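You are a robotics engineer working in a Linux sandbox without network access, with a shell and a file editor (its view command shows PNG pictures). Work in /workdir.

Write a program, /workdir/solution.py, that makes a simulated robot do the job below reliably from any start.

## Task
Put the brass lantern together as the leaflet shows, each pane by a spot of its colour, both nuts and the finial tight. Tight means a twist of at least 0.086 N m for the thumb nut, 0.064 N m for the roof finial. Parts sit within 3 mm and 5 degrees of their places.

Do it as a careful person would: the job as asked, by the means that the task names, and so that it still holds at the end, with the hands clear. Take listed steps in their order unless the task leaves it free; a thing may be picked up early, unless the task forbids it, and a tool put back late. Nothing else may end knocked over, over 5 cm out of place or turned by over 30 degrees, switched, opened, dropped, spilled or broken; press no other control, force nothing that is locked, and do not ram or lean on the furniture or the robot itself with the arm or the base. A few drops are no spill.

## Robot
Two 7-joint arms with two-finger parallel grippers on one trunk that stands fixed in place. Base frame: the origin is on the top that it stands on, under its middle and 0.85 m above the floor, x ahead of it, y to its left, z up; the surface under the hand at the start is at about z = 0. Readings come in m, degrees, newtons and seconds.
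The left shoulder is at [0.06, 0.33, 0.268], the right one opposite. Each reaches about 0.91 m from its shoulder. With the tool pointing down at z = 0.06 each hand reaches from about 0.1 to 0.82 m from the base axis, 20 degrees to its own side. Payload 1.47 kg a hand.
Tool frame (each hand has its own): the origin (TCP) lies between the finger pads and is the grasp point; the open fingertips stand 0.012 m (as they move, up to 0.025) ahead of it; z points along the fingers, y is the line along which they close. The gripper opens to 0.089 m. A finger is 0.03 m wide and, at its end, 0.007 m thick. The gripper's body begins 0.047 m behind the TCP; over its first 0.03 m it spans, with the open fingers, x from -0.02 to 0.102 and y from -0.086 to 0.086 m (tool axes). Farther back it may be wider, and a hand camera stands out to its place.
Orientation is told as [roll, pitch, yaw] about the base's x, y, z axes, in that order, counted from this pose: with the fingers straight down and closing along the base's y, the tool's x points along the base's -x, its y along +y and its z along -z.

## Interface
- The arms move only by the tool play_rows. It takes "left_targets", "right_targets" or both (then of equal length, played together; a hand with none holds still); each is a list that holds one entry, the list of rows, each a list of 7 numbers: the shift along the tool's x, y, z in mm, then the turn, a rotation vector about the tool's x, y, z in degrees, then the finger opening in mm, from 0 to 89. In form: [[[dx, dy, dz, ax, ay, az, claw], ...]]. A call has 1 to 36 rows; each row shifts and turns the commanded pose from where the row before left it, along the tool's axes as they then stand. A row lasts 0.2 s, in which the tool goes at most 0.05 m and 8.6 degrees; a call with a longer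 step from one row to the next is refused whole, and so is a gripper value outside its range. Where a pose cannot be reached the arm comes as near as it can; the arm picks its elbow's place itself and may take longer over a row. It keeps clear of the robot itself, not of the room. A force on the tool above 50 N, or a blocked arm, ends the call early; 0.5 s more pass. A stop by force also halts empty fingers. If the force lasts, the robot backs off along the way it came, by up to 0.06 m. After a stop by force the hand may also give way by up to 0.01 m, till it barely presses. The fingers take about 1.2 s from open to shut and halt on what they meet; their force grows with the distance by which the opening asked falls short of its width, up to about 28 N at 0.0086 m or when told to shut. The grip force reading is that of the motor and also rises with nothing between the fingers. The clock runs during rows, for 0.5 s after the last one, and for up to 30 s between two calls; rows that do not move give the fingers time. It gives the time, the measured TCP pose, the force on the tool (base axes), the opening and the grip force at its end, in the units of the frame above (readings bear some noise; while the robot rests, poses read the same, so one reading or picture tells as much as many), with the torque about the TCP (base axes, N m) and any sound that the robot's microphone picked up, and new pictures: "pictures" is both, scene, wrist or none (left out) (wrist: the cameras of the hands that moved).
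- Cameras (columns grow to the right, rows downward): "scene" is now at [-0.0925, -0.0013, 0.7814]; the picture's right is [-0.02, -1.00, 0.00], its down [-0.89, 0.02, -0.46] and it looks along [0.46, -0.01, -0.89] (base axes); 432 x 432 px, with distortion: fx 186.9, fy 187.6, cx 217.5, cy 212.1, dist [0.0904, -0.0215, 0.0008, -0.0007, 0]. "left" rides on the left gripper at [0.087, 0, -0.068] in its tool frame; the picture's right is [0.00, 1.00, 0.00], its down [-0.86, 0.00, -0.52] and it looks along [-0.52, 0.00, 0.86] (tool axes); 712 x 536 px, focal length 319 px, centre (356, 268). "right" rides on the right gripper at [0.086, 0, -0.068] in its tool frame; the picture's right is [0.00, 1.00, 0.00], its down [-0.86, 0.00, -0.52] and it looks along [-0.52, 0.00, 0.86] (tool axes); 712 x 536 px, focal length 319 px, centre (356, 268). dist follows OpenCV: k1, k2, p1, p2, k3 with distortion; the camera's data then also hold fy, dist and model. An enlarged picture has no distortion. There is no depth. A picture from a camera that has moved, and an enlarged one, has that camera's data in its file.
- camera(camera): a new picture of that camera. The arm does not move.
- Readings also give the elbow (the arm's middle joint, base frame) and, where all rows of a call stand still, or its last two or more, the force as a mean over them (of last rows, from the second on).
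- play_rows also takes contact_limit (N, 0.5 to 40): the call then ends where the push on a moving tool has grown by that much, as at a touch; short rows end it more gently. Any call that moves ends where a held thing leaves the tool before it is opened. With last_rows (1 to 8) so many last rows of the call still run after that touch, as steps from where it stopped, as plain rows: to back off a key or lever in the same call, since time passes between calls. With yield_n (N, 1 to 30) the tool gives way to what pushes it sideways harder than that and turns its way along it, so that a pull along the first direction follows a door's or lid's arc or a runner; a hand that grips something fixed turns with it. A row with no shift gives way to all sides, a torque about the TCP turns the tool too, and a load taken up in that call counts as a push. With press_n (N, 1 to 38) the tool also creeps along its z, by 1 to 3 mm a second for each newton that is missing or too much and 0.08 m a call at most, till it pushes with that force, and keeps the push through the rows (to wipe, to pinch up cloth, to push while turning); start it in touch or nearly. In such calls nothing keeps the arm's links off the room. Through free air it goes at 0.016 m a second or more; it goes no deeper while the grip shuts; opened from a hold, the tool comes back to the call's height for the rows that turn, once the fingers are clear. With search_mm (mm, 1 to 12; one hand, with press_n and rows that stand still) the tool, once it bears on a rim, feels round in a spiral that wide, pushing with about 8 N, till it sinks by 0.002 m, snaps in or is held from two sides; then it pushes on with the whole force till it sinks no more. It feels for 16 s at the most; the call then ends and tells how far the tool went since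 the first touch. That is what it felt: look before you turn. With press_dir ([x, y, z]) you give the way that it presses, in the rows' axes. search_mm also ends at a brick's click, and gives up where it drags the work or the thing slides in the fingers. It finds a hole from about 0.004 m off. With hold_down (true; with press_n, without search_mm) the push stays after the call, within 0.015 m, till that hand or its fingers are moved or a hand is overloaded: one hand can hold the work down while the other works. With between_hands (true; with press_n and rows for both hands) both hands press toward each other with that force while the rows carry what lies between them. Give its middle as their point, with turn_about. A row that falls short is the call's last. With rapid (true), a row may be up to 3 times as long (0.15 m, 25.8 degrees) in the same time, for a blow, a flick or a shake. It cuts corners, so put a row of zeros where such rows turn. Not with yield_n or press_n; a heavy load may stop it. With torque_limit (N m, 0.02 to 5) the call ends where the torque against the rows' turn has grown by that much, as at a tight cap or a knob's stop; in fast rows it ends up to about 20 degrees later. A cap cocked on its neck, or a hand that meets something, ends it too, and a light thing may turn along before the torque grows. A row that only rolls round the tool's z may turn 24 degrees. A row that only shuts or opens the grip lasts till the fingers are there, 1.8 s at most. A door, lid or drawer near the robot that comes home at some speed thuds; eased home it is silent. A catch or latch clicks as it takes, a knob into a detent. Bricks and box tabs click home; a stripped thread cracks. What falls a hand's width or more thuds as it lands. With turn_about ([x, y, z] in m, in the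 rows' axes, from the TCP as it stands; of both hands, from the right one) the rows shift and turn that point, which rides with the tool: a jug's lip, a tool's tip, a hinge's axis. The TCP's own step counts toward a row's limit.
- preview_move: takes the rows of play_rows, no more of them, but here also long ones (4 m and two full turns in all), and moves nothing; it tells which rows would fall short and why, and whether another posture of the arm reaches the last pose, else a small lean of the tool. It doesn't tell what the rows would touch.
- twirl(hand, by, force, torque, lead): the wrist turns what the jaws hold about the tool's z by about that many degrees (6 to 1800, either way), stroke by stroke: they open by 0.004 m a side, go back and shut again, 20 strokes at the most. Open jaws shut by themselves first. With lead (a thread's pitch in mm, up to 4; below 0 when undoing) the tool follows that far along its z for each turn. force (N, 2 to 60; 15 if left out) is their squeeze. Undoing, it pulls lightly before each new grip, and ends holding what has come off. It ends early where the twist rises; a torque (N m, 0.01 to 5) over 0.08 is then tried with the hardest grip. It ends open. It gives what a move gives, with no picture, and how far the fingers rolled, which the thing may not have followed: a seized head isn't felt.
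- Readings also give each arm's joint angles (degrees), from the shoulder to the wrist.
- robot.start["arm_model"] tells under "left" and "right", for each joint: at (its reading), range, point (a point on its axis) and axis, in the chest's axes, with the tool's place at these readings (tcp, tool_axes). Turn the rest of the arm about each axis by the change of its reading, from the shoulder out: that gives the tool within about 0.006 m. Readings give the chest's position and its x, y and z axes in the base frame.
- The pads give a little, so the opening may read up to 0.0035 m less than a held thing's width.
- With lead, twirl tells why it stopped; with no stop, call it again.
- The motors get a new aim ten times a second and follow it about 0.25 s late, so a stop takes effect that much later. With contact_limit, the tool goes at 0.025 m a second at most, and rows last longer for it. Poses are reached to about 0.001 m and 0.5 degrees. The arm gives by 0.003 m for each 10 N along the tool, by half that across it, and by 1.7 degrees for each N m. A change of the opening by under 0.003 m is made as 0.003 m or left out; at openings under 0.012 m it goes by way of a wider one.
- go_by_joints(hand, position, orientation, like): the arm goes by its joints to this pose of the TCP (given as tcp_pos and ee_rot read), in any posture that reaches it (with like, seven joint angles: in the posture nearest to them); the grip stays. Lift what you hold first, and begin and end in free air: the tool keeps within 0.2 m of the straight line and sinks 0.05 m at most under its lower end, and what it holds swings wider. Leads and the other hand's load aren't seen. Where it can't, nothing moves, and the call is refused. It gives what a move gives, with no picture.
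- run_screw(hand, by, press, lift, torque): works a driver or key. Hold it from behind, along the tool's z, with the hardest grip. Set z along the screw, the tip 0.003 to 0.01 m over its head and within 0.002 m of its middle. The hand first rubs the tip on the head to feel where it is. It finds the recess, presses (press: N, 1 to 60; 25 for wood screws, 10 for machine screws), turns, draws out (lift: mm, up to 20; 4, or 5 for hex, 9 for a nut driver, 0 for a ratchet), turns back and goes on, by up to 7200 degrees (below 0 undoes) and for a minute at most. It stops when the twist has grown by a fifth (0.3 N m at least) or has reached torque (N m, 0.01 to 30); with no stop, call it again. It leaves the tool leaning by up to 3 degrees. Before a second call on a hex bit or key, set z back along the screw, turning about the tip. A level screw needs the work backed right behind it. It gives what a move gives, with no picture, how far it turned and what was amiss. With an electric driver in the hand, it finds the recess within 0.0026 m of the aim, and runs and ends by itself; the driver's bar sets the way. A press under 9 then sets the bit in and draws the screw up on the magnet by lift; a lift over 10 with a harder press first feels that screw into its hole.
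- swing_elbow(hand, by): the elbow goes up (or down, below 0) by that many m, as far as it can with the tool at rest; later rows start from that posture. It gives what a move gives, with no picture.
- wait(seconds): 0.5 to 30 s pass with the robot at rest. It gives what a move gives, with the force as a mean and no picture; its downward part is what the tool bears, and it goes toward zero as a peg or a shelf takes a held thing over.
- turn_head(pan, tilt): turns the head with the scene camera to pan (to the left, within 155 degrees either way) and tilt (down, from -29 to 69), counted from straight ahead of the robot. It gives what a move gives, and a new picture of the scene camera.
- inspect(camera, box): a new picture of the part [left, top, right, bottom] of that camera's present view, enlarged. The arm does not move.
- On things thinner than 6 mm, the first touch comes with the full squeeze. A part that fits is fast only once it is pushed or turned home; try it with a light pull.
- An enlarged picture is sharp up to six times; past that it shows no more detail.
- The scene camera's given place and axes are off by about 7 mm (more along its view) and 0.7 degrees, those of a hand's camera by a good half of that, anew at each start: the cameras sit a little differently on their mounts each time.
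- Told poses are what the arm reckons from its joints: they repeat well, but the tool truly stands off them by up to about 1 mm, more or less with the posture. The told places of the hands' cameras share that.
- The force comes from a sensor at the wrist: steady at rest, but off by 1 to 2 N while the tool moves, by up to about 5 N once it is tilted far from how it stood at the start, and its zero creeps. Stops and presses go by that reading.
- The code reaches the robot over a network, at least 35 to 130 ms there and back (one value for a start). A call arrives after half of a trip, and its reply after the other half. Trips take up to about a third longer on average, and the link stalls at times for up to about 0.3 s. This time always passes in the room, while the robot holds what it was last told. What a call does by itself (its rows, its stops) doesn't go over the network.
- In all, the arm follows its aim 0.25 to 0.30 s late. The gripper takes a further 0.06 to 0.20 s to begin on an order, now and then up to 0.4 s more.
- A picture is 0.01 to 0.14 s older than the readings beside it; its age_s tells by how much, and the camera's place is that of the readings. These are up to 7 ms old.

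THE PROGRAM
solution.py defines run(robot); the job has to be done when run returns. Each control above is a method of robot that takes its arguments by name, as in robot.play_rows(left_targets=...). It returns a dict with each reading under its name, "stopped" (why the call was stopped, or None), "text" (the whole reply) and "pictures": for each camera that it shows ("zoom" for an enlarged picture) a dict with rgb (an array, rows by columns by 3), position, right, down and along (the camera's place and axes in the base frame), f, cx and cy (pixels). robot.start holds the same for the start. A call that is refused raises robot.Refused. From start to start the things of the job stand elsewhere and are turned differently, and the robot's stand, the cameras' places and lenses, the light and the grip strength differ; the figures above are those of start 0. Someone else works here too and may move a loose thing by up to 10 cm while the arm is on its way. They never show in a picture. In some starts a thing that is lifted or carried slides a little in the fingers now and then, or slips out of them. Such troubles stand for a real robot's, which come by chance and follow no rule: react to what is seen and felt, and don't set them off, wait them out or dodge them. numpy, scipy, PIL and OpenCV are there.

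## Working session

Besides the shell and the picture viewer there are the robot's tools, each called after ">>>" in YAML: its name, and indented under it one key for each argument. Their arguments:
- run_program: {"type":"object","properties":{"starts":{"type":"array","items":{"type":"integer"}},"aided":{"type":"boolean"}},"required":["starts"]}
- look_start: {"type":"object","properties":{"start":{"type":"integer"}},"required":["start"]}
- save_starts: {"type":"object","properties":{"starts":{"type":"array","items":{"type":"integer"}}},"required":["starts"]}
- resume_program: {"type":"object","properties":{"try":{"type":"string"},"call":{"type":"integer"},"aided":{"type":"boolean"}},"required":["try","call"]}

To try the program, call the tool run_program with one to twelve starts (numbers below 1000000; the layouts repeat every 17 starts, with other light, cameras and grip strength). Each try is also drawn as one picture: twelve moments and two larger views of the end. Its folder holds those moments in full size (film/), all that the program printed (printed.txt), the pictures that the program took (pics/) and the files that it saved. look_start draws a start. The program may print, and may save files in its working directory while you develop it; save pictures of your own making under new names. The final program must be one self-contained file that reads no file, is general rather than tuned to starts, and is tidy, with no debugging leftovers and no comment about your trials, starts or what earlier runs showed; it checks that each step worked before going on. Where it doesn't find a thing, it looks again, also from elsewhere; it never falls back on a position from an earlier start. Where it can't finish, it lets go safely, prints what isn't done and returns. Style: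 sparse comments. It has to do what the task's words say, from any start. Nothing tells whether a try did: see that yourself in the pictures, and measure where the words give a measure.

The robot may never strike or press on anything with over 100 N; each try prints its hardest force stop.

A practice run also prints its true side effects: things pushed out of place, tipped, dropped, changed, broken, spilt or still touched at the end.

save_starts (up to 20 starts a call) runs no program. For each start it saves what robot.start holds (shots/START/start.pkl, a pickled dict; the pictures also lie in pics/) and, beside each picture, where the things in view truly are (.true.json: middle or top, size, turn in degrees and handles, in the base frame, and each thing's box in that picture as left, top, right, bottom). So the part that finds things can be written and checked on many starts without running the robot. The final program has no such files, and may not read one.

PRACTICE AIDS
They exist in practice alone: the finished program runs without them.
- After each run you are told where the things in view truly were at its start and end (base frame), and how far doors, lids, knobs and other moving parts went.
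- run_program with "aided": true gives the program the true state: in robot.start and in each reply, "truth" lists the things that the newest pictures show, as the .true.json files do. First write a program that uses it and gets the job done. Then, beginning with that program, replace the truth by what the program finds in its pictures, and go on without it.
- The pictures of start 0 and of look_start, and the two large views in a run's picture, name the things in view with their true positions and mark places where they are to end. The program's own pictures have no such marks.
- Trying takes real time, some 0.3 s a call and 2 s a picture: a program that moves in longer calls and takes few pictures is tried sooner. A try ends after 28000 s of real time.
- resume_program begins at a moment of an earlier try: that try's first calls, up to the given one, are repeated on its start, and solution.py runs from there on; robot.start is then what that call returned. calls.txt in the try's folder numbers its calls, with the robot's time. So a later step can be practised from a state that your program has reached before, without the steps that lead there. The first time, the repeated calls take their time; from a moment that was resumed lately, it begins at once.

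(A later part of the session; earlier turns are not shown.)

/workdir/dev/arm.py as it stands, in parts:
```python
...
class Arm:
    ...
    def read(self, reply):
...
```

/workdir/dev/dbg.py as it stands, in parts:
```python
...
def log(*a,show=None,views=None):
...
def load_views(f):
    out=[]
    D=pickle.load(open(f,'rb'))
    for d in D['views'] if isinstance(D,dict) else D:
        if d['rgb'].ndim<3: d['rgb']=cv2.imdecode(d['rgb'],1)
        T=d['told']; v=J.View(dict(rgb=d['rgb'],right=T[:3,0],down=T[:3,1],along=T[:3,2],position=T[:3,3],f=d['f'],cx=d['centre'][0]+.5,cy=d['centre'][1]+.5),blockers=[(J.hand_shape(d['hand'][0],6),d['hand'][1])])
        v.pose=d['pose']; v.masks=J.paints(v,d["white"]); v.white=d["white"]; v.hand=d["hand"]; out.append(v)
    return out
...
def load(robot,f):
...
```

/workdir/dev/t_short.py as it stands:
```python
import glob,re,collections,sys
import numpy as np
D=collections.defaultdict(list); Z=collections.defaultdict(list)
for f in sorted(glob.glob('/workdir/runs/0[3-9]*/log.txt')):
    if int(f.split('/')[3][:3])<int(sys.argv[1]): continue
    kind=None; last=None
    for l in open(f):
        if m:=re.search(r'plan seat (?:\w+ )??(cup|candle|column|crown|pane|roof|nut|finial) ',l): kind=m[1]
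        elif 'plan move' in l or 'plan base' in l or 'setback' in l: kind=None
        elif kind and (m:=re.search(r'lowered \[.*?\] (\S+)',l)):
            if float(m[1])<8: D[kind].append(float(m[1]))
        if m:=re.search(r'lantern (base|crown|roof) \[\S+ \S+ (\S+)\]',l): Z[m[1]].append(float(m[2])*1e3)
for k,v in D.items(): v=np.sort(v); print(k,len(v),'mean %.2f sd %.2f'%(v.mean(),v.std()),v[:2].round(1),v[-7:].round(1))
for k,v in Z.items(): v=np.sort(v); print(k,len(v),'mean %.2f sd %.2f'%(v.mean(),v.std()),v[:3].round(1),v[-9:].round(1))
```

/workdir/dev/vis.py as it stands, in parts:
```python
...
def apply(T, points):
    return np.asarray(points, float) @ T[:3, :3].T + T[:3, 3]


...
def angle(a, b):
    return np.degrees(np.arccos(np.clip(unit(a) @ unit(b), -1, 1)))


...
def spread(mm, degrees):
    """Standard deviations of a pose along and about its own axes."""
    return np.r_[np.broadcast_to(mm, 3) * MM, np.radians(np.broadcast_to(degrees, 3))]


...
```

View /workdir/pics/a.png

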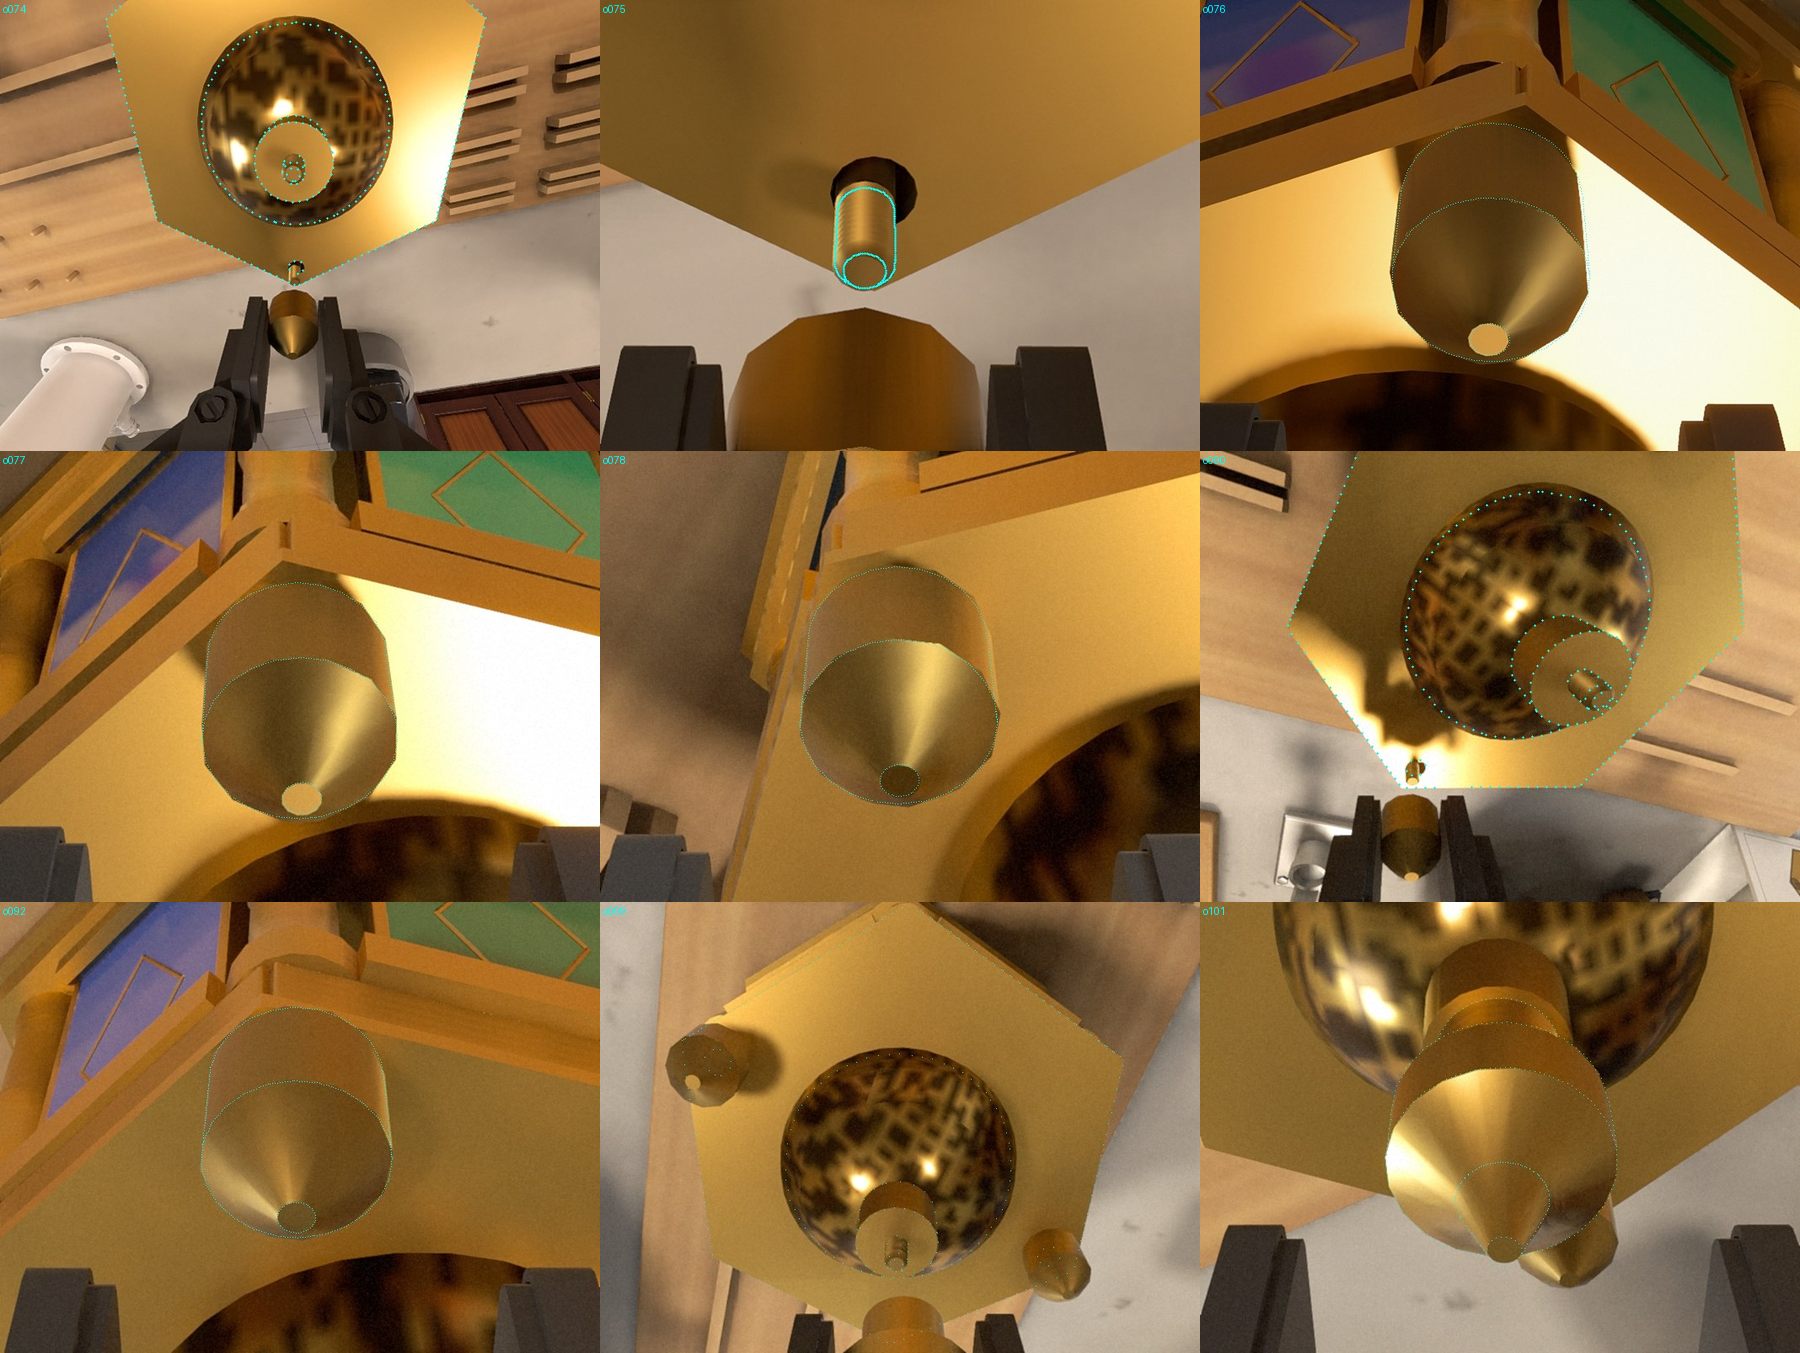

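```bash
cd /workdir/dev; cat > t_tilt.py <<'E'
import sys,glob,pickle,re
from dbg import *
from job import *
for d in sorted(sum((glob.glob('../runs/%s_start*'%r) for r in sys.argv[1:]),[])):
    L=open(d+'/log.txt').read().split('\n'); out=[]
    for i,l in enumerate(L):
        if ' lantern roof' in l:
            n=int(l.split('#')[-1]); f=d+'/o%03d.pkl'%n; D=pickle.load(open(f,'rb')); v=load_views(f)[0]
            T=D['T']; b=[p for k,p,s in D['before'] if k=='base'][0]
            F=fit(ROOF.shape,T,[v],spread((2,2,3),(2,2,1)),3*MM)
            z=[apply(F.pose,(s*66*MM,0,14.3*MM))[2]/MM for s in (1,-1)]
            out.append('%.1f|%.1f %.1f (%.2f) t%.1f'%(T[2,3]/MM,*z,F.share,angle(F.pose[:3,2],UP)))
        if ' tight ' in l and '#' in l:
            n=int(l.split('#')[-1]); D=pickle.load(open(d+'/o%03d.pkl'%n,'rb')); out.append('N%.1f'%(D['T'][2,3]/MM))
    print(d[8:],'  '.join(out))
E
python t_tilt.py 041 042 044 047; python t_short.py 047 | tail -12
```

```text
041_start53 
042_start32 
042_start33 
042_start38 
042_start42 
042_start44 
042_start47 
044_start68 113.6|128.7 127.6 (0.43) t0.5  N128.4  114.4|128.7 128.9 (0.57) t0.1  N128.9  114.7|129.0 129.0 (0.63) t0.2  N178.4
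044_start69 
044_start70 111.8|126.3 126.1 (0.65) t0.1  N125.9  111.7|126.0 126.0 (0.65) t0.1  N126.2  111.7|126.2 125.8 (0.55) t0.2  N175.5
044_start71 111.6|126.1 125.9 (0.65) t0.1  N126.3  111.4|125.8 125.5 (0.58) t0.1  N124.8  111.6|126.1 125.9 (0.57) t0.1  N174.5
044_start72 111.6|125.7 126.1 (0.44) t0.2  N125.9  111.4|125.6 125.7 (0.54) t0.1  N124.7  111.6|125.7 126.1 (0.53) t0.2  N175.0
044_start73 113.4|127.8 129.2 (0.44) t1.5  N125.6  111.5|125.3 125.7 (0.47) t0.2  N125.4  111.5|125.8 125.8 (0.47) t0.2  N175.4
044_start74 111.5|125.7 125.9 (0.60) t0.1  N125.9  111.5|126.0 125.8 (0.48) t0.1  N126.1  111.5|125.8 125.8 (0.50) t0.1  N175.3
044_start75 111.5|125.7 125.8 (0.55) t0.1  N124.7  111.6|126.1 125.9 (0.52) t0.1  N126.3  111.8|126.0 126.3 (0.53) t0.2  N175.8
044_start76 111.6|126.0 125.8 (0.57) t0.1  N126.2  111.9|126.3 126.2 (0.59) t0.0  N125.5  111.8|126.1 126.1 (0.43) t0.0  N176.0
047_start77 111.7|126.8 128.8 (0.47) t1.2  N126.1  111.5|125.5 126.0 (0.47) t0.3  N125.4  111.2|125.4 125.5 (0.49) t0.3  N175.5
047_start78 111.7|125.7 126.1 (0.64) t0.2  N129.5  N128.3  114.1|129.0 128.7 (0.55) t0.3  N126.9  113.6|132.7 128.8 (0.35) t1.9  N177.9
047_start79 111.6|126.2 125.7 (0.60) t0.2  N126.2  111.3|125.9 125.1 (0.50) t0.4  N125.4  111.2|125.8 125.3 (0.50) t0.3  N174.3
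047_start80 111.5|125.7 125.8 (0.58) t0.1  N125.3  111.7|125.8 126.1 (0.63) t0.1  N125.7  111.3|125.5 125.5 (0.57) t0.2  N175.9
047_start81 111.5|125.9 125.8 (0.60) t0.1  N124.1  111.5|125.8 125.7 (0.65) t0.1  N126.2  111.4|125.9 125.4 (0.55) t0.2  N175.4
047_start82 111.8|125.9 126.4 (0.62) t0.2  N125.1  111.2|125.3 125.5 (0.44) t0.1  N124.3  111.4|125.4 126.1 (0.56) t0.3  N176.2
047_start83 111.7|126.0 126.1 (0.59) t0.1  N126.1  111.7|126.2 125.8 (0.51) t0.2  N125.4  111.7|125.9 126.0 (0.55) t0.3  N175.6
047_start84 111.3|125.5 125.6 (0.48) t0.0  N125.0  111.4|125.6 125.8 (0.66) t0.1  N125.8  111.2|125.5 125.3 (0.52) t0.1  N176.2
cup 8 mean 0.83 sd 1.23 [-0.6 -0.2] [-0.2 -0.2  0.2  0.2  2.3  2.4  2.5]
candle 8 mean -0.69 sd 0.36 [-1.4 -1.1] [-1.1 -0.7 -0.6 -0.5 -0.5 -0.4 -0.2]
column 50 mean 0.48 sd 0.94 [-0.4 -0.2] [0.6 0.7 0.8 0.8 0.9 3.8 5.8]
crown 8 mean 0.17 sd 0.40 [-0.5 -0.3] [-0.3 -0.   0.1  0.3  0.4  0.6  0.7]
pane 48 mean 0.88 sd 0.79 [-1.  -0.8] [1.7 1.7 1.7 1.7 1.9 2.4 2.6]
roof 8 mean 0.72 sd 0.96 [-0.2 -0.1] [-0.1  0.   0.3  0.4  0.8  2.   2.6]
nut 16 mean 2.46 sd 2.62 [-0.8 -0.3] [4.1 4.2 5.4 5.8 5.8 6.  6.1]
finial 8 mean -0.23 sd 0.87 [-1.  -0.6] [-0.6 -0.6 -0.6 -0.4 -0.3 -0.3  2. ]
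base 78 mean 12.18 sd 0.23 [11.7 11.8 11.8] [12.5 12.5 12.5 12.5 12.6 12.6 12.7 12.8 12.9]
crown 56 mean 103.48 sd 0.20 [103.1 103.2 103.2] [103.6 103.7 103.7 103.7 103.8 103.8 103.9 104.  104.2]
roof 24 mean 111.67 sd 0.69 [111.2 111.2 111.2] [111.7 111.7 111.7 111.7 111.7 111.7 111.8 113.6 114.1]
```

```bash
cd /workdir/dev; cat vis.py
```

```text
import collections
import contextlib
import functools
import heapq
import itertools

import cv2
import numpy as np
from scipy.linalg import block_diag
from scipy.optimize import least_squares, minimize
from scipy.spatial import cKDTree
from scipy.spatial.transform import Rotation

MM = 1e-3
UP = np.array([0., 0., 1.])
DOWN = np.diag([-1., 1., -1.])


# ---------------------------------------------------------------- geometry

def unit(v):
    v = np.asarray(v, float)
    return v / (np.linalg.norm(v, axis=-1, keepdims=True) + 1e-12)


def turn(axis, degrees):
    return Rotation.from_rotvec(unit(axis) * np.radians(degrees)).as_matrix()


def frame(R=np.eye(3), p=(0, 0, 0)):
    T = np.eye(4)
    T[:3, :3], T[:3, 3] = R, p
    return T


def shift(x=0., y=0., z=0.):
    return frame(p=(x, y, z))


def spin(degrees):
    return frame(turn(UP, degrees))


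def inv(T):
    return frame(T[:3, :3].T, -T[:3, :3].T @ T[:3, 3])


def apply(T, points):
    return np.asarray(points, float) @ T[:3, :3].T + T[:3, 3]


def twist(v):
    return frame(Rotation.from_rotvec(v[3:]).as_matrix(), v[:3])


def untwist(T):
    return np.r_[T[:3, 3], Rotation.from_matrix(T[:3, :3]).as_rotvec()]


def heading(v):
    return np.degrees(np.arctan2(v[1], v[0]))


def bearing(degrees):
    return turn(UP, degrees)[:, 0]


def wrap(degrees):
    return (degrees + 180) % 360 - 180


def angle(a, b):
    return np.degrees(np.arccos(np.clip(unit(a) @ unit(b), -1, 1)))


def apart(A, B):
    """Distance and angle between two poses."""
    step = untwist(inv(A) @ B)
    return np.linalg.norm(step[:3]), np.degrees(np.linalg.norm(step[3:]))


def near(A, B, distance, degrees=180):
    off, turned = apart(A, B)
    return off < distance and turned <= degrees


def align(a, b):
    """The shortest rotation that takes direction a to direction b."""
    axis = np.cross(a, b)
    return turn(axis if np.linalg.norm(axis) > 1e-9 else np.cross(a, [.8, .6, 0]), angle(a, b))


def tool_axes(yaw, pitch=0., roll=0.):
    return Rotation.from_euler('xyz', [roll, pitch, yaw], degrees=True).as_matrix() @ DOWN


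def spread(mm, degrees):
    """Standard deviations of a pose along and about its own axes."""
    return np.r_[np.broadcast_to(mm, 3) * MM, np.radians(np.broadcast_to(degrees, 3))]


# ---------------------------------------------------------------- shapes (mm)

def lathe(profile, sides=20):
    """Solid of revolution from (radius, height) pairs, foot first."""
    a = np.arange(sides) * 2 * np.pi / sides
    points = np.array([(r * np.cos(t), r * np.sin(t), z) for r, z in profile for t in a])
    faces = [list(range(sides))[::-1], list(range(len(points) - sides, len(points)))]
    for k, i in itertools.product(range(0, len(points) - sides, sides), range(sides)):
        j = (i + 1) % sides
        faces.append([k + i, k + j, k + sides + j, k + sides + i])
    return points * MM, faces


def box(x, y, z):
    points = [(x[i], y[j], h) for h in z for i, j in ((0, 0), (1, 0), (1, 1), (0, 1))]
    return np.array(points) * MM, lathe([(1, 0), (1, 1)], 4)[1]


def circle(radius, z, sides=20):
    return lathe([(radius, z)], sides)[0], []


def placed(solid, T):
    return apply(T, solid[0]), solid[1]


class Shape:
    """Solids and painted rings, with the edges that a camera can see of them."""

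    def __init__(self, *solids):
        self.solids = solids
        ends, normals, triangles = [], [], []
        for points, faces in solids:
            if not faces:
                ends += list(zip(points, np.roll(points, 1, 0)))
                normals += [(UP, -UP)] * len(points)
            beside = {}
            for face in faces:
                corners = points[face]
                normal = unit(np.cross(corners - corners[0], np.roll(corners, -1, 0) - corners[0]).sum(0) * 1e6)
                triangles += [corners[[0, i, i + 1]] for i in range(1, len(face) - 1)]
                for pair in zip(face, face[1:] + face[:1]):
                    beside.setdefault(tuple(sorted(pair)), []).append(normal)
            ends += [points[list(pair)] for pair in beside]
            normals += list(beside.values())
        self.ends, self.normals, self.triangles = np.array(ends), np.array(normals), np.array(triangles)
        self.crease = (self.normals[:, 0] * self.normals[:, 1]).sum(1) < .8
        self.points = np.vstack([points for points, _ in solids])
        a, b, c = self.triangles.transpose(1, 0, 2)
        area = np.linalg.norm(np.cross(b - a, c - a), axis=1)
        random = np.random.default_rng(0)
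        count = int(area.sum() / (2 * MM) ** 2) + 1
        cloud = np.einsum('ij,ijk->ik', random.dirichlet(np.ones(3), count),
                          self.triangles[random.choice(len(area), count, p=area / area.sum())])
        cloud = np.vstack([self.points, cloud])
        self.cloud = cloud[np.unique((cloud / (4 * MM)).round(), axis=0, return_index=True)[1]]


def hidden(eye, points, triangles):
    a, b, c = (triangles - eye).transpose(1, 0, 2)
    volume = (a * np.cross(b, c)).sum(1)
    front = volume < -1e-14
    a, b, c, volume = a[front], b[front], c[front], volume[front, None]
    rays = (points - eye).astype(np.float32)
    u, v, w = (rays @ (np.cross(p, q) / volume).T.astype(np.float32) for p, q in ((b, c), (c, a), (a, b)))
    beyond = 1 + .5 * MM / np.linalg.norm(rays, axis=1, keepdims=True)
    return ((np.minimum(np.minimum(u, v), w) >= 0) & (u + v + w > beyond)).any(1)


# ---------------------------------------------------------------- pictures

def camera_pose(picture):
    axes = np.transpose([picture['right'], picture['down'], picture['along']])
    return frame(Rotation.from_matrix(axes).as_matrix(), picture['position'])


class View:
    """A picture with its camera pose and the (shape, pose) pairs that block its sight."""

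    def __init__(self, picture, mount=np.eye(4), blockers=()):
        self.told = camera_pose(picture)
        self.pose = self.told @ mount
        self.f, self.centre = picture['f'], np.array([picture['cx'], picture['cy']]) - .5
        self.rgb = np.asarray(picture['rgb'])
        self.size = np.array(self.rgb.shape[1::-1])
        self.blockers = blockers
        smooth = cv2.GaussianBlur(self.rgb.astype(np.float32), (0, 0), 1.)
        light = cv2.GaussianBlur(smooth, (0, 0), 2.5) + 25
        dx, dy = (cv2.Scharr(smooth, -1, *d) / (32 * light) for d in ((1, 0), (0, 1)))
        dx, dy = (np.dstack([g.mean(2), g[..., 0] - g[..., 1], 1.5 * (g[..., 1] - g[..., 2])]) for g in (dx, dy))
        self.tensor = np.dstack([(dx * dx).sum(2), (dx * dy).sum(2), (dy * dy).sum(2)])
        self.noise = max(2.5 * np.sqrt(np.median(self.tensor[..., 0] + self.tensor[..., 2])), .012)

    @property
    def eye(self):
        return self.pose[:3, 3]

    def project(self, points):
        p = apply(inv(self.pose), points)
        return p[..., :2] / np.maximum(p[..., 2:], MM) * self.f + self.centre

    def pixel_size(self, point):
        return max(apply(inv(self.pose), point)[2], .02) / self.f

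    def shows(self, points, margin=2):
        pixels = self.project(points)
        return ((pixels > margin) & (pixels < self.size - 1 - margin)).all(-1)

    def outline(self, shape, T, count=700, others=()):
        """Points on the visible edges, and the strokes that they stand for, in the shape's own frame."""
        eye = apply(inv(T), self.eye)
        facing = ((eye - shape.ends[:, :1]) * shape.normals).sum(2) > 0
        ends = shape.ends[(facing[:, 0] != facing[:, 1]) | shape.crease & facing.any(1)]
        pixels = self.project(apply(T, ends)).clip(-self.size, 2 * self.size)
        length = np.r_[0, np.cumsum(np.linalg.norm(pixels[:, 1] - pixels[:, 0], axis=1) + 1e-9)]
        step = max(length[-1] / count, 2.)
        index, part = np.divmod(np.interp(np.arange(step / 2, length[-1], step), length, np.arange(len(length))), 1)
        ends = ends[index.astype(int)]
        points = ends[:, 0] + part[:, None] * (ends[:, 1] - ends[:, 0])
        world = apply(T, points)
        keep = self.shows(world, 4)
        blockers = np.vstack([apply(P, s.triangles) for s, P in ((shape, T), *self.blockers, *others)])
        keep[keep] = ~hidden(self.eye, world[keep], blockers)
        return points[keep], unit(ends[keep, 1] - ends[keep, 0]) * step * self.pixel_size(T[:3, 3])

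    def across(self, points, strokes):
        pixels = self.project(points)
        along = unit(self.project(points + strokes) - pixels)
        return pixels, along[:, ::-1] * [1, -1]

    def strength(self, pixels, normals):
        """Contrast across edges with these normals, in units of the picture's noise."""
        at = pixels.astype(np.float32)
        xx, xy, yy = cv2.remap(self.tensor, at[..., 0], at[..., 1], cv2.INTER_LINEAR).transpose(2, 0, 1)
        x, y = normals[..., 0], normals[..., 1]
        across = xx * x * x + 2 * xy * x * y + yy * y * y
        return np.sqrt(np.maximum(across - 3 * (xx + yy - across), 0)) / self.noise

    def edges(self, pixels, normals, reach):
        """Offsets of the picture's edges along each normal, and how clear each is."""
        steps = np.arange(-reach - 1, reach + 2.)
        g = self.strength(pixels[:, None] + steps[:, None] * normals[:, None], normals[:, None])
        left, mid, right = g[:, :-2], g[:, 1:-1], g[:, 2:]
        peak = (mid > left) & (mid >= right)
        offsets = steps[1:-1] + peak * (right - left) / (2 * (2 * mid - left - right).clip(1e-6))
        return offsets, peak * mid ** 2 / (mid ** 2 + 2)


Fit = collections.namedtuple('Fit', 'pose share merit')


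def fit(shape, T, views, prior, reach=4 * MM, others=(), pivot=np.eye(4), level=None, count=500):
    """Pose near T at which the shape's edges meet the pictures' edges, the share of them that do, and a merit.

    The merit is the length of the edges that are borne out, less a charge for all of them.
    `prior` is the spread of T in the frame `pivot`; `level` gives the height of the ground that the shape rests on.
    Each view may be off by a small slip of its own, most of all in depth.
    """
    R, expected = pivot[:3, :3].T, T
    slack = [np.block([[R, R @ np.cross(np.eye(3), pivot[:3, 3]).T], [0 * R, R]]) / prior[:, None]]
    for view in views:
        ray = (T[:3, 3] - view.eye) * .12 * MM / np.ptp(shape.points, axis=0).mean() * 2
        slack.append(np.linalg.inv(np.linalg.cholesky((.3 * MM) ** 2 * np.eye(3) + np.outer(ray, ray))))
    slips, stiffness = np.zeros((len(views), 3)), block_diag(*slack)
    for scale in (1, .4, .15, 0):
        found, lengths = [], []
        for k, view in enumerate(views):
            P, pixel = shift(*slips[k]) @ T, view.pixel_size(T[:3, 3])
            points, strokes = view.outline(shape, P, count, others)
            if len(points) > 10:
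                fine = max(.12 * MM / pixel, .8)
                width = max(reach * scale / pixel, 2.5 * fine)
                pixels, normals = view.across(apply(P, points), strokes @ T[:3, :3].T)
                edges = view.edges(pixels, normals, int(1.5 * width) + 1)
                found.append((k, points, pixels, normals, width, fine, *edges))
                lengths.append(np.linalg.norm(strokes, axis=1))
        if not found:
            return Fit(T, 0., -1.)
        for narrow in (.7, .6, .5, .4, .35, .3):
            strain = np.r_[untwist(inv(expected @ pivot) @ T @ pivot) / prior,
                           np.concatenate([s @ slip for s, slip in zip(slack[1:], slips)])]
            H, g, hits = stiffness.T @ stiffness, -stiffness.T @ strain, []
            for k, points, pixels, normals, width, fine, offsets, clear in found:
                view, sigma = views[k], max(width * narrow, fine)
                C = inv(view.pose) @ shift(*slips[k]) @ T
                p = apply(C, points)
                gap = offsets - ((p[:, :2] / p[:, 2:] * view.f + view.centre - pixels) * normals).sum(1)[:, None]
                odds = clear * np.exp(-.5 * (gap / sigma) ** 2)
                share = odds / (odds.sum(1, keepdims=True) + .15)
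                d = np.c_[normals, -(normals * p[:, :2]).sum(1) / p[:, 2]] * view.f / p[:, 2:] @ C[:3, :3]
                J = np.c_[d, np.cross(points, d), np.kron(np.eye(len(views))[k], d @ T[:3, :3].T)]
                trust = min(1, 60 / len(points)) / sigma ** 2
                H += trust * (J.T * share.sum(1)) @ J
                g += trust * J.T @ (share * gap).sum(1)
                hits.append((clear * np.exp(-.5 * (gap / (1.5 * fine)) ** 2)).max(1))
            if level is not None:
                world = apply(T, shape.cloud)
                ground = level(world)
                gaps = ground - world[:, 2]
                sigma = .5 * MM + .15 * np.ptp(ground) + .2 * abs(gaps.max())
                J = np.r_[T[2, :3], np.cross(shape.cloud[gaps > gaps.max() - MM].mean(0), T[2, :3])] / sigma
                H[:6, :6] += np.outer(J, J)
                g[:6] += J * gaps.max() / sigma
            step = np.linalg.solve(H, g)
            T, slips = T @ twist(step[:6]), slips + step[6:].reshape(-1, 3)
    hits = np.concatenate(hits)
    return Fit(T, hits.mean(), (hits - .35) @ np.concatenate(lengths))


def best(fits):
    return max(fits, key=lambda f: f.merit)
```

```bash
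cd /workdir; sed -n 686,702p runs/047_start78/calls.txt | cut -c1-400; cat dev/res.sh; cat dev/full.sh; sed -n 1,120p dev/plan.py
```

```text
686 1355.9 s play_rows
687 1356.0 s inspect
688 1357.0 s play_rows
689 1357.1 s inspect
690 1357.4 s inspect
691 1359.1 s play_rows
692 1360.4 s play_rows
693 1364.9 s play_rows
694 1365.9 s play_rows
695 1366.9 s play_rows
696 1421.0 s twirl
697 1449.0 s twirl
698 1449.8 s play_rows
699 1451.4 s play_rows
700 1451.4 s inspect
701 1452.5 s play_rows
702 1454.1 s go_by_joints
#!/bin/bash
# res.sh TRY CALL [python line]: writes a solution.py that resumes from a saved state
cat > /workdir/solution.py <<EOT
import sys; sys.path.insert(0,'/workdir/dev')
from dbg import *
def run(robot):
    job=load(Proxy(robot),'/workdir/runs/$1/state%04d.pkl'%$2)
    try:
        ${3:-pass}
        job.assemble()
    except Exception: print(traceback.format_exc()[-500:])
EOT
#!/bin/bash
cat > /workdir/solution.py <<EOT
import sys; sys.path.insert(0,'/workdir/dev')
from dbg import *
def run(robot):
    try: J.run(Proxy(robot))
    except Exception: print(traceback.format_exc()[-700:])
EOT
from arm import *

# ---------------------------------------------------------------- planning

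STANDOFF, LIFT = .045, .02
CLUTTER = .085
RELEASE = 7 * MM
FAR_LIMIT = .125
SLOPES = -50, -30, -15, 0, 10, 15, 20, 30, 35, 45, 55, 70
ROLLS = 0, -12, 12, -24, 24, -35, 35
SLACKS = (6, 0), (3.5, 2)


class Grasp(collections.namedtuple('Grasp', 'pose width cost slack slope roll draw',
                                   defaults=(None, 0, np.zeros(3)))):
    """A tool pose in a part's frame, with `slack` mm beside each open finger.

    One that can stand the part up leans to its top by `slope` degrees. `draw` is the way out from under an overhang.
    """

    @property
    def opening(self):
        return self.width + 2 * self.slack * MM


@functools.cache
def top_grasps(kind):
    if kind is CROWN:
        places = [side(k) @ shift(PANE_CIRCLE) @ spin(a) for k in range(6) for a in (90, -90)]
    elif kind is BASE:
        places = [corner(k) @ spin(a) for k in (0, 3) for a in (90, -90)]
    else:
        places = [spin(a) for a in range(0, 360, 180 if kind.flat else 15)]
    back = shift(z=-fingertip(kind.width - 2 * MM))
    return [Grasp(P @ frame(turn([0, 1, 0], tilt) @ DOWN, (kind.tip + PAD * np.sin(np.radians(abs(tilt)))) * UP) @ back,
                  kind.width, cost + abs(tilt) / 10 + kind.flat * max(tilt - 10, 0) / 8, slack)
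            for P in places for tilt in (0, 10, -10, 16, -16, 25, -25, 33, -33) if abs(tilt) <= kind.tilt
            for slack, cost in ((7, 0), (3.5, 2))]


def deepest(T, pose, pads, board):
    """A grasp pushed on along the fingers as far as the ground allows."""
    corners = apply(pose @ T, pads)
    return T @ shift(z=min(((corners[:, 2] - board.level(corners, MM)).min() - 1.5 * MM) / -(pose @ T)[2, 2], .012))


def side_grasps(kind, pose, board):
    """Grasps across a round part at this pose, which has its x axis as high as can be."""
    grasps, reach = [], fingertip(kind.width)
    line, rolls = np.outer(np.arange(*kind.band, MM), UP), ROLLS if abs(pose[2, 2]) < .98 else range(0, 360, 30)
    for slope, roll, (slack, extra) in itertools.product(SLOPES, rolls, SLACKS):
        R = turn(UP, roll) @ turn([0, 1, 0], -90 - slope)
        if (pose[:3, :3] @ R)[2, 2] > -.72:
            continue
        pads = np.vstack([hand_shape(round(kind.width / MM + 2 * gap), 2).points for gap in (0, slack)])
        lean, options = turn([0, 1, 0], -lean_for(kind, slope)) @ turn(UP, -roll), []
        for along in np.arange(-.01, kind.height + .02, MM):
            T = deepest(frame(R, (0, 0, along)) @ shift(z=-reach), pose, pads, board)
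            x, _, z = apply(inv(T), line).T
            touched = line[(np.abs(x) < PAD - MM) & (z < reach - 1.5 * MM), 2]
            if len(touched) > 5:
                stands = (apply(T, pads) @ lean[2]).min() > (kind.shape.points @ lean[2]).min() + 2.5 * MM
                stands = stands and slope + kind.lean > 30
                options.append((not stands, abs(touched.mean() - kind.band.mean()) / .01 + 8 / len(touched), along, T))
        extra += 6 * abs(pose[2, :3] @ R[:, 1])
        for lies, cost, _, T in [min(options), options[0], options[-1]] if options else []:
            grasps += [Grasp(T @ spin(flip), kind.width, cost + extra, slack,
                             None if lies or flip and slope < 50 else slope, roll) for flip in (0, 180)]
    return grasps


def rough_grasps(kind, pose, board):
    """Grasps of a lying part aslant or from end to end, which serve to bring it to a roomier place."""
    grasps, girth = [], kind.shape.points[np.abs(kind.shape.points[:, 0]) < 2 * MM]
    for skew in range(15, 180, 15) if kind is not CANDLE else ():
        level = turn([0, 1, 0], -90) @ turn(UP, skew)
        span = girth @ level[:, 1]
        ends, width = girth[[span.argmin(), span.argmax()]], np.ptp(span)
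        slant = angle(unit(ends[1] - ends[0]), level[:, 1])
        if slant >= 30:
            continue
        for tilt, aside, (slack, extra) in itertools.product(range(-40, 41, 10), (0, -8, 8), SLACKS):
            pads = np.vstack([hand_shape(round(width / MM + 2 * gap), 2).points for gap in (0, slack)])
            T = frame(level @ turn([0, 1, 0], tilt), ends.mean(0)) @ shift(aside * MM, 0, -fingertip(width))
            T = deepest(T, pose, pads, board)
            x, _, z = apply(inv(T), ends).T
            if np.abs(x).max() < PAD - 2 * MM and z.max() < fingertip(width) - 3 * MM:
                cost = 2 + extra + (abs(tilt) / 2 + abs(aside) + slant) / 10
                grasps += [Grasp(T @ spin(flip), width, cost, slack) for flip in (0, 180)]
    return grasps


def pane_turns(kind):
    """The four ways in which a pane fills the same place."""
    return [flip @ spin(a) for flip in (np.eye(4), upended(kind)) for a in (0, 180)]


def edge_grasps(kind, slopes, heights, depths):
    """Grasps of a pane by its long edges, with a pad's corner at these heights and depths behind its face (mm)."""
    width, options = 2 * PANE_HALF, itertools.product(slopes, heights, depths, (0, 180), SLACKS)
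    return [Grasp(spin(90) @ shift(kind.width / 2 - depth * MM, 0, height * MM) @ frame(turn([0, 1, 0], -90 - slope))
                  @ shift(-PAD, 0, -fingertip(width)) @ spin(flip), width, 5 / depth + height / 30 - 2 + extra, slack)
            for slope, height, depth, flip, (slack, extra) in options]


def face_grasps(kind, slopes, height):
    """Grasps of a pane by its faces, from over one long edge at this height (mm)."""
    return [Grasp(shift(PANE_HALF - .011, 0, height * MM) @ frame(turn([0, 1, 0], -90 - slope))
                  @ shift(z=.01 - fingertip(kind.width)) @ spin(flip), kind.width, extra, slack)
            for slope, flip, (slack, extra) in itertools.product(slopes, (0, 180), SLACKS)]


@functools.cache
def pane_grasps(kind):
    """Grasps of a fallen pane."""
    grasps = edge_grasps(kind, range(0, 91, 15), (58, 84), (2.4, 3.1, 7, 11))
    grasps += face_grasps(kind, range(0, 76, 15), 82) + face_grasps(kind, (0, 15, 30), 55)
    return [g._replace(pose=S @ g.pose) for g in grasps for S in pane_turns(kind)]
```

View /workdir/runs/047_start78/o076.jpg

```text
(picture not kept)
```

```bash
cd /workdir; cat > solution.py <<'E'
import numpy as np
def run(robot):
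    def state(tag,r):
        t=robot.camera(camera='scene')
        t2=robot.camera(camera='left')
        print(tag,r['left_tcp_pos'],r['left_ee_rot'],r['left_width'],r['left_ft_force'],r.get('stopped'),r.get('fingers rolled'),r.get('strokes'))
        tr=t.get('truth'); tr2=t2.get('truth')
        if tag=='start': print(str(tr)[:600])
        seen={}
        for x in (tr,tr2):
            items=x if isinstance(x,list) else sum((v if isinstance(v,list) else [v] for v in x.values()),[])
            for o in items:
                if any(k in str(o.get('name')) for k in ('roof','nut','crown','base')): seen[o['name']]=[v for k,v in o.items() if k in('middle','top','tilt')]
        print('   ',seen)
    state('start',robot.start)
    for k in range(7):
        state(k,robot.twirl(hand='left',by=150,force=15,torque=.15,lead=1.))
E
```

```text
(no output)
```

>>> resume_program:
  try: "047_start78"
  call: 695
  aided: true

```text
start 78: the program ran to its end; ended at 1484 s after 23 calls; force stops 0; side effects: none; picture: runs/048_start78/film.png
truly, at the start (base frame, m): lantern base middle [0.233, 0.006, 0.075], turned -14.0 degrees; candle cup middle [0.212, 0.14, 0.024], turned -90.0 degrees; short candle middle [0.212, 0.2, 0.037], turned -90.0 degrees; lantern column middle [0.207, 0.345, 0.05], turned -90.0 degrees; lantern column middle [0.207, 0.3, 0.05], turned -90.0 degrees; lantern column middle [0.207, 0.255, 0.05], turned -90.0 degrees; lantern column middle [0.257, 0.345, 0.05], turned -90.0 degrees; lantern column middle [0.257, 0.3, 0.05], turned -90.0 degrees; lantern column middle [0.257, 0.255, 0.05], turned -90.0 degrees; slotted crown middle [0.332, 0.19, 0.024], turned -90.0 degrees; red pane middle [0.198, -0.195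, 0.059], turned -90.0 degrees; green pane middle [0.238, -0.12, 0.059], turned -90.0 degrees; blue pane middle [0.278, -0.195, 0.059], turned -90.0 degrees; red pane middle [0.278, -0.12, 0.059], turned -90.0 degrees; green pane middle [0.238, -0.195, 0.059], turned -90.0 degrees; blue pane middle [0.198, -0.12, 0.059], turned -90.0 degrees
truly, at the end (base frame, m): lantern base middle [0.293, 0.011, 0.075], turned -14.0 degrees; lantern column middle [0.228, 0.027, 0.066], turned -128.0 degrees; lantern column middle [0.275, 0.074, 0.066], turned 161.0 degrees; lantern column middle [0.247, -0.037, 0.066], turned 155.0 degrees; slotted crown middle [0.294, 0.011, 0.107], turned -74.0 degrees; green pane middle [0.253, 0.051, 0.075], turned 46.0 degrees; blue pane middle [0.239, -0.004, 0.075], turned -74.0 degrees; lantern roof middle [0.293, 0.013, 0.15], turned -14.0 degrees; thumb nut middle [0.229, 0.027, 0.142], turned 165.0 degrees; roof finial middle [0.21, -0.28, 0.027], turned -164.0 degrees; lantern board middle [0.292, 0.015, 0.013], turned -90.0 degrees; olive pitter plunger middle [0.55, -0.04, 0.173], slid to -0.0 (shut 0.0, open 0.044); quern stone middle [0.6, 0.208, 0.165], turned to 0.0 degrees (shut 0.0, open 360.0)
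truly, parts that move: olive pitter plunger slides from 0 (shut) to 44 (open) mm: -0 at the start, -0 to -0 on the way, -0 at the end; quern stone turns from 0 (shut) to 360 (open) degrees: 0 at the start, 0 to 0 on the way, 0 at the end
start [0.2295, 0.026, 0.1628] [0.1, 0.2, 166.3] 0.0344 [-0.5, 0.1, 1.0] None None None
[{'name': 'lantern base', 'centre': [0.293, 0.011, 0.075], 'size': [0.162, 0.14, 0.126], 'yaw': -14.0, 'tilt': 0, 'foot_top_z': [0.012, 0.138]}, {'name': 'candle cup', 'centre': [0.292, 0.01, 0.04], 'size': [0.034, 0.034, 0.024], 'yaw': 153.0, 'tilt': 0, 'foot_top_z': [0.028, 0.052]}, {'name': 'short candle', 'centre': [0.292, 0.01, 0.057], 'size': [0.022, 0.022, 0.05], 'yaw': 176.0, 'tilt': 0, 'foot_top_z': [0.032, 0.082]}, {'name': 'lantern column', 'centre': [0.339, 0.058, 0.066], 'size': [0.015, 0.015, 0.075], 'yaw': -154.0, 'tilt': 0, 'foot_top_z': [0.028, 0.103]}, {'name': 'lantern colum
    {'lantern base': [0], 'slotted crown': [0], 'lantern roof': [0], 'thumb nut': [87], 'roof finial': [90]}
0 [0.2287, 0.0265, 0.1627] [-0.1, 0.0, 15.9] 0.0317 [-0.2, -0.3, 1.0] None 150.0 2
    {'lantern base': [0], 'slotted crown': [0], 'lantern roof': [0], 'thumb nut': [87], 'roof finial': [90]}
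1 [0.2294, 0.0271, 0.1615] [-0.2, 0.2, -13.9] 0.0312 [-0.4, -0.3, 0.8] None 150.0 2
    {'lantern base': [0], 'slotted crown': [0], 'lantern roof': [0], 'thumb nut': [87], 'roof finial': [90]}
2 [0.2293, 0.0271, 0.1617] [0.0, 0.2, -43.5] 0.0312 [-0.3, -0.1, 0.9] None 150.0 2
    {'lantern base': [0], 'slotted crown': [0], 'lantern roof': [1], 'thumb nut': [87], 'roof finial': [90]}
3 [0.2294, 0.0274, 0.1612] [0.3, 0.4, -13.8] 0.032 [-0.4, -0.2, 0.7] None 150.0 3
    {'lantern base': [0], 'slotted crown': [0], 'lantern roof': [1], 'thumb nut': [87], 'roof finial': [90]}
4 [0.2286, 0.0276, 0.1606] [0.6, 0.3, -43.3] 0.0323 [-0.6, -0.2, 0.7] None 150.0 2
    {'lantern base': [0], 'slotted crown': [0], 'lantern roof': [1], 'thumb nut': [87], 'roof finial': [90]}
5 [0.2286, 0.0273, 0.1608] [0.7, -0.3, -13.3] 0.0317 [-0.2, 0.1, 0.7] None 150.0 3
    {'lantern base': [0], 'slotted crown': [0], 'lantern roof': [1], 'thumb nut': [87], 'roof finial': [90]}
6 [0.229, 0.0271, 0.1603] [0.7, 0.0, -43.5] 0.0312 [-0.2, -0.2, 0.7] None 150.0 2
    {'lantern base': [0], 'slotted crown': [0], 'lantern roof': [1], 'thumb nut': [87], 'roof finial': [90]}
```

```bash
cd /workdir; cat > solution.py <<'E'
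import numpy as np
def run(robot):
    def state(tag,r):
        t=robot.camera(camera='scene')
        o={x['name']:x for x in t['truth']}
        f=lambda n:(o[n]['centre'],o[n]['foot_top_z'],o[n]['yaw'])
        print(tag,r['left_tcp_pos'],r['left_ee_rot'][2],r['left_width'],r['left_ft_force'],'roof',*f('lantern roof'),'base',*f('lantern base')[::2])
    state('start',robot.start)
    robot.inspect(camera='left',box=[200,250,512,485])
    for k in range(16):
        state(k,robot.twirl(hand='left',by=30,force=15,torque=.15,lead=1.))
        robot.inspect(camera='left',box=[200,250,512,485])
E
```

```text
(no output)
```

>>> resume_program:
  try: "047_start78"
  call: 695
  aided: true

```text
start 78: the program ran to its end; ended at 1496 s after 50 calls; force stops 0; side effects: none; picture: runs/049_start78/film.png
truly, at the start (base frame, m): lantern base middle [0.233, 0.006, 0.075], turned -14.0 degrees; candle cup middle [0.212, 0.14, 0.024], turned -90.0 degrees; short candle middle [0.212, 0.2, 0.037], turned -90.0 degrees; lantern column middle [0.207, 0.345, 0.05], turned -90.0 degrees; lantern column middle [0.207, 0.3, 0.05], turned -90.0 degrees; lantern column middle [0.207, 0.255, 0.05], turned -90.0 degrees; lantern column middle [0.257, 0.345, 0.05], turned -90.0 degrees; lantern column middle [0.257, 0.3, 0.05], turned -90.0 degrees; lantern column middle [0.257, 0.255, 0.05], turned -90.0 degrees; slotted crown middle [0.332, 0.19, 0.024], turned -90.0 degrees; red pane middle [0.198, -0.195, 0.059], turned -90.0 degrees; green pane middle [0.238, -0.12, 0.059], turned -90.0 degrees; blue pane middle [0.278, -0.195, 0.059], turned -90.0 degrees; red pane middle [0.278, -0.12, 0.059], turned -90.0 degrees; green pane middle [0.238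, -0.195, 0.059], turned -90.0 degrees; blue pane middle [0.198, -0.12, 0.059], turned -90.0 degrees
truly, at the end (base frame, m): lantern base middle [0.293, 0.011, 0.075], turned -14.0 degrees; lantern column middle [0.228, 0.027, 0.066], turned -128.0 degrees; lantern column middle [0.275, 0.074, 0.066], turned 161.0 degrees; lantern column middle [0.247, -0.037, 0.066], turned 155.0 degrees; slotted crown middle [0.294, 0.011, 0.107], turned -74.0 degrees; green pane middle [0.253, 0.051, 0.075], turned 46.0 degrees; blue pane middle [0.239, -0.004, 0.075], turned -74.0 degrees; red pane middle [0.279, -0.044, 0.075], turned 165.0 degrees; lantern roof middle [0.293, 0.013, 0.15], turned -14.0 degrees; thumb nut middle [0.229, 0.027, 0.143], turned 15.0 degrees; roof finial middle [0.21, -0.28, 0.027], turned -164.0 degrees; lantern board middle [0.292, 0.015, 0.013], turned -90.0 degrees; olive pitter plunger middle [0.55, -0.04, 0.173], slid to -0.0 (shut 0.0, open 0.044); quern stone middle [0.6, 0.208, 0.165], turned to 0.0 degrees (shut 0.0, open 360.0)
truly, parts that move: olive pitter plunger slides from 0 (shut) to 44 (open) mm: -0 at the start, -0 to -0 on the way, -0 at the end; quern stone turns from 0 (shut) to 360 (open) degrees: 0 at the start, 0 to 0 on the way, 0 at the end
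start [0.2295, 0.026, 0.1628] 166.3 0.0344 [-0.5, 0.1, 1.0] roof [0.294, 0.01, 0.148] [0.111, 0.186] -14.0 base [0.293, 0.011, 0.075] -14.0
0 [0.23, 0.027, 0.1629] 136.0 0.0317 [-0.6, -0.2, 0.9] roof [0.294, 0.01, 0.148] [0.111, 0.186] -14.0 base [0.293, 0.011, 0.075] -14.0
1 [0.2294, 0.0266, 0.1625] 106.2 0.0317 [-0.4, -0.3, 1.0] roof [0.294, 0.01, 0.148] [0.111, 0.186] -14.0 base [0.293, 0.011, 0.075] -14.0
2 [0.2298, 0.0267, 0.1626] 75.8 0.0317 [-0.2, -0.2, 1.0] roof [0.294, 0.01, 0.148] [0.111, 0.186] -14.0 base [0.293, 0.011, 0.075] -14.0
3 [0.2291, 0.0266, 0.163] 46.2 0.0317 [-0.4, -0.1, 0.9] roof [0.294, 0.01, 0.148] [0.111, 0.186] -14.0 base [0.293, 0.011, 0.075] -14.0
4 [0.2286, 0.0271, 0.1627] 15.9 0.0317 [-0.3, -0.2, 1.0] roof [0.294, 0.01, 0.148] [0.111, 0.186] -14.0 base [0.293, 0.011, 0.075] -14.0
5 [0.2287, 0.0272, 0.1624] -14.1 0.0317 [-0.1, -0.3, 0.9] roof [0.294, 0.01, 0.148] [0.111, 0.186] -14.0 base [0.293, 0.011, 0.075] -14.0
6 [0.2288, 0.0274, 0.1623] -43.8 0.0317 [-0.1, 0.0, 1.1] roof [0.294, 0.01, 0.148] [0.111, 0.186] -14.0 base [0.293, 0.011, 0.075] -14.0
7 [0.2289, 0.0272, 0.1622] -12.7 0.0307 [0.0, -0.2, 1.0] roof [0.294, 0.01, 0.148] [0.111, 0.186] -14.0 base [0.293, 0.011, 0.075] -14.0
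8 [0.229, 0.0273, 0.162] -42.7 0.032 [-0.1, -0.2, 0.7] roof [0.294, 0.01, 0.148] [0.111, 0.186] -14.0 base [0.293, 0.011, 0.075] -14.0
9 [0.2291, 0.0272, 0.1619] -11.6 0.032 [-0.5, -0.1, 0.7] roof [0.294, 0.01, 0.148] [0.111, 0.186] -14.0 base [0.293, 0.011, 0.075] -14.0
10 [0.2291, 0.0272, 0.162] -41.7 0.0312 [-0.1, -0.2, 0.8] roof [0.294, 0.01, 0.148] [0.111, 0.186] -14.0 base [0.293, 0.011, 0.075] -14.0
11 [0.229, 0.0272, 0.1616] -10.7 0.0307 [-0.2, 0.1, 0.8] roof [0.294, 0.01, 0.148] [0.111, 0.186] -14.0 base [0.293, 0.011, 0.075] -14.0
12 [0.2291, 0.0272, 0.1615] -40.7 0.0317 [-0.3, 0.0, 0.9] roof [0.294, 0.01, 0.148] [0.111, 0.186] -14.0 base [0.293, 0.011, 0.075] -14.0
13 [0.2288, 0.0273, 0.1612] -9.6 0.032 [-0.3, 0.0, 1.0] roof [0.294, 0.01, 0.148] [0.111, 0.186] -14.0 base [0.293, 0.011, 0.075] -14.0
14 [0.2288, 0.0274, 0.1611] -39.7 0.032 [0.0, 0.1, 1.0] roof [0.294, 0.01, 0.148] [0.111, 0.186] -14.0 base [0.293, 0.011, 0.075] -14.0
15 [0.229, 0.0273, 0.1607] -8.7 0.032 [-0.4, -0.1, 0.9] roof [0.293, 0.013, 0.15] [0.11, 0.189] -14.0 base [0.293, 0.011, 0.075] -14.0
```

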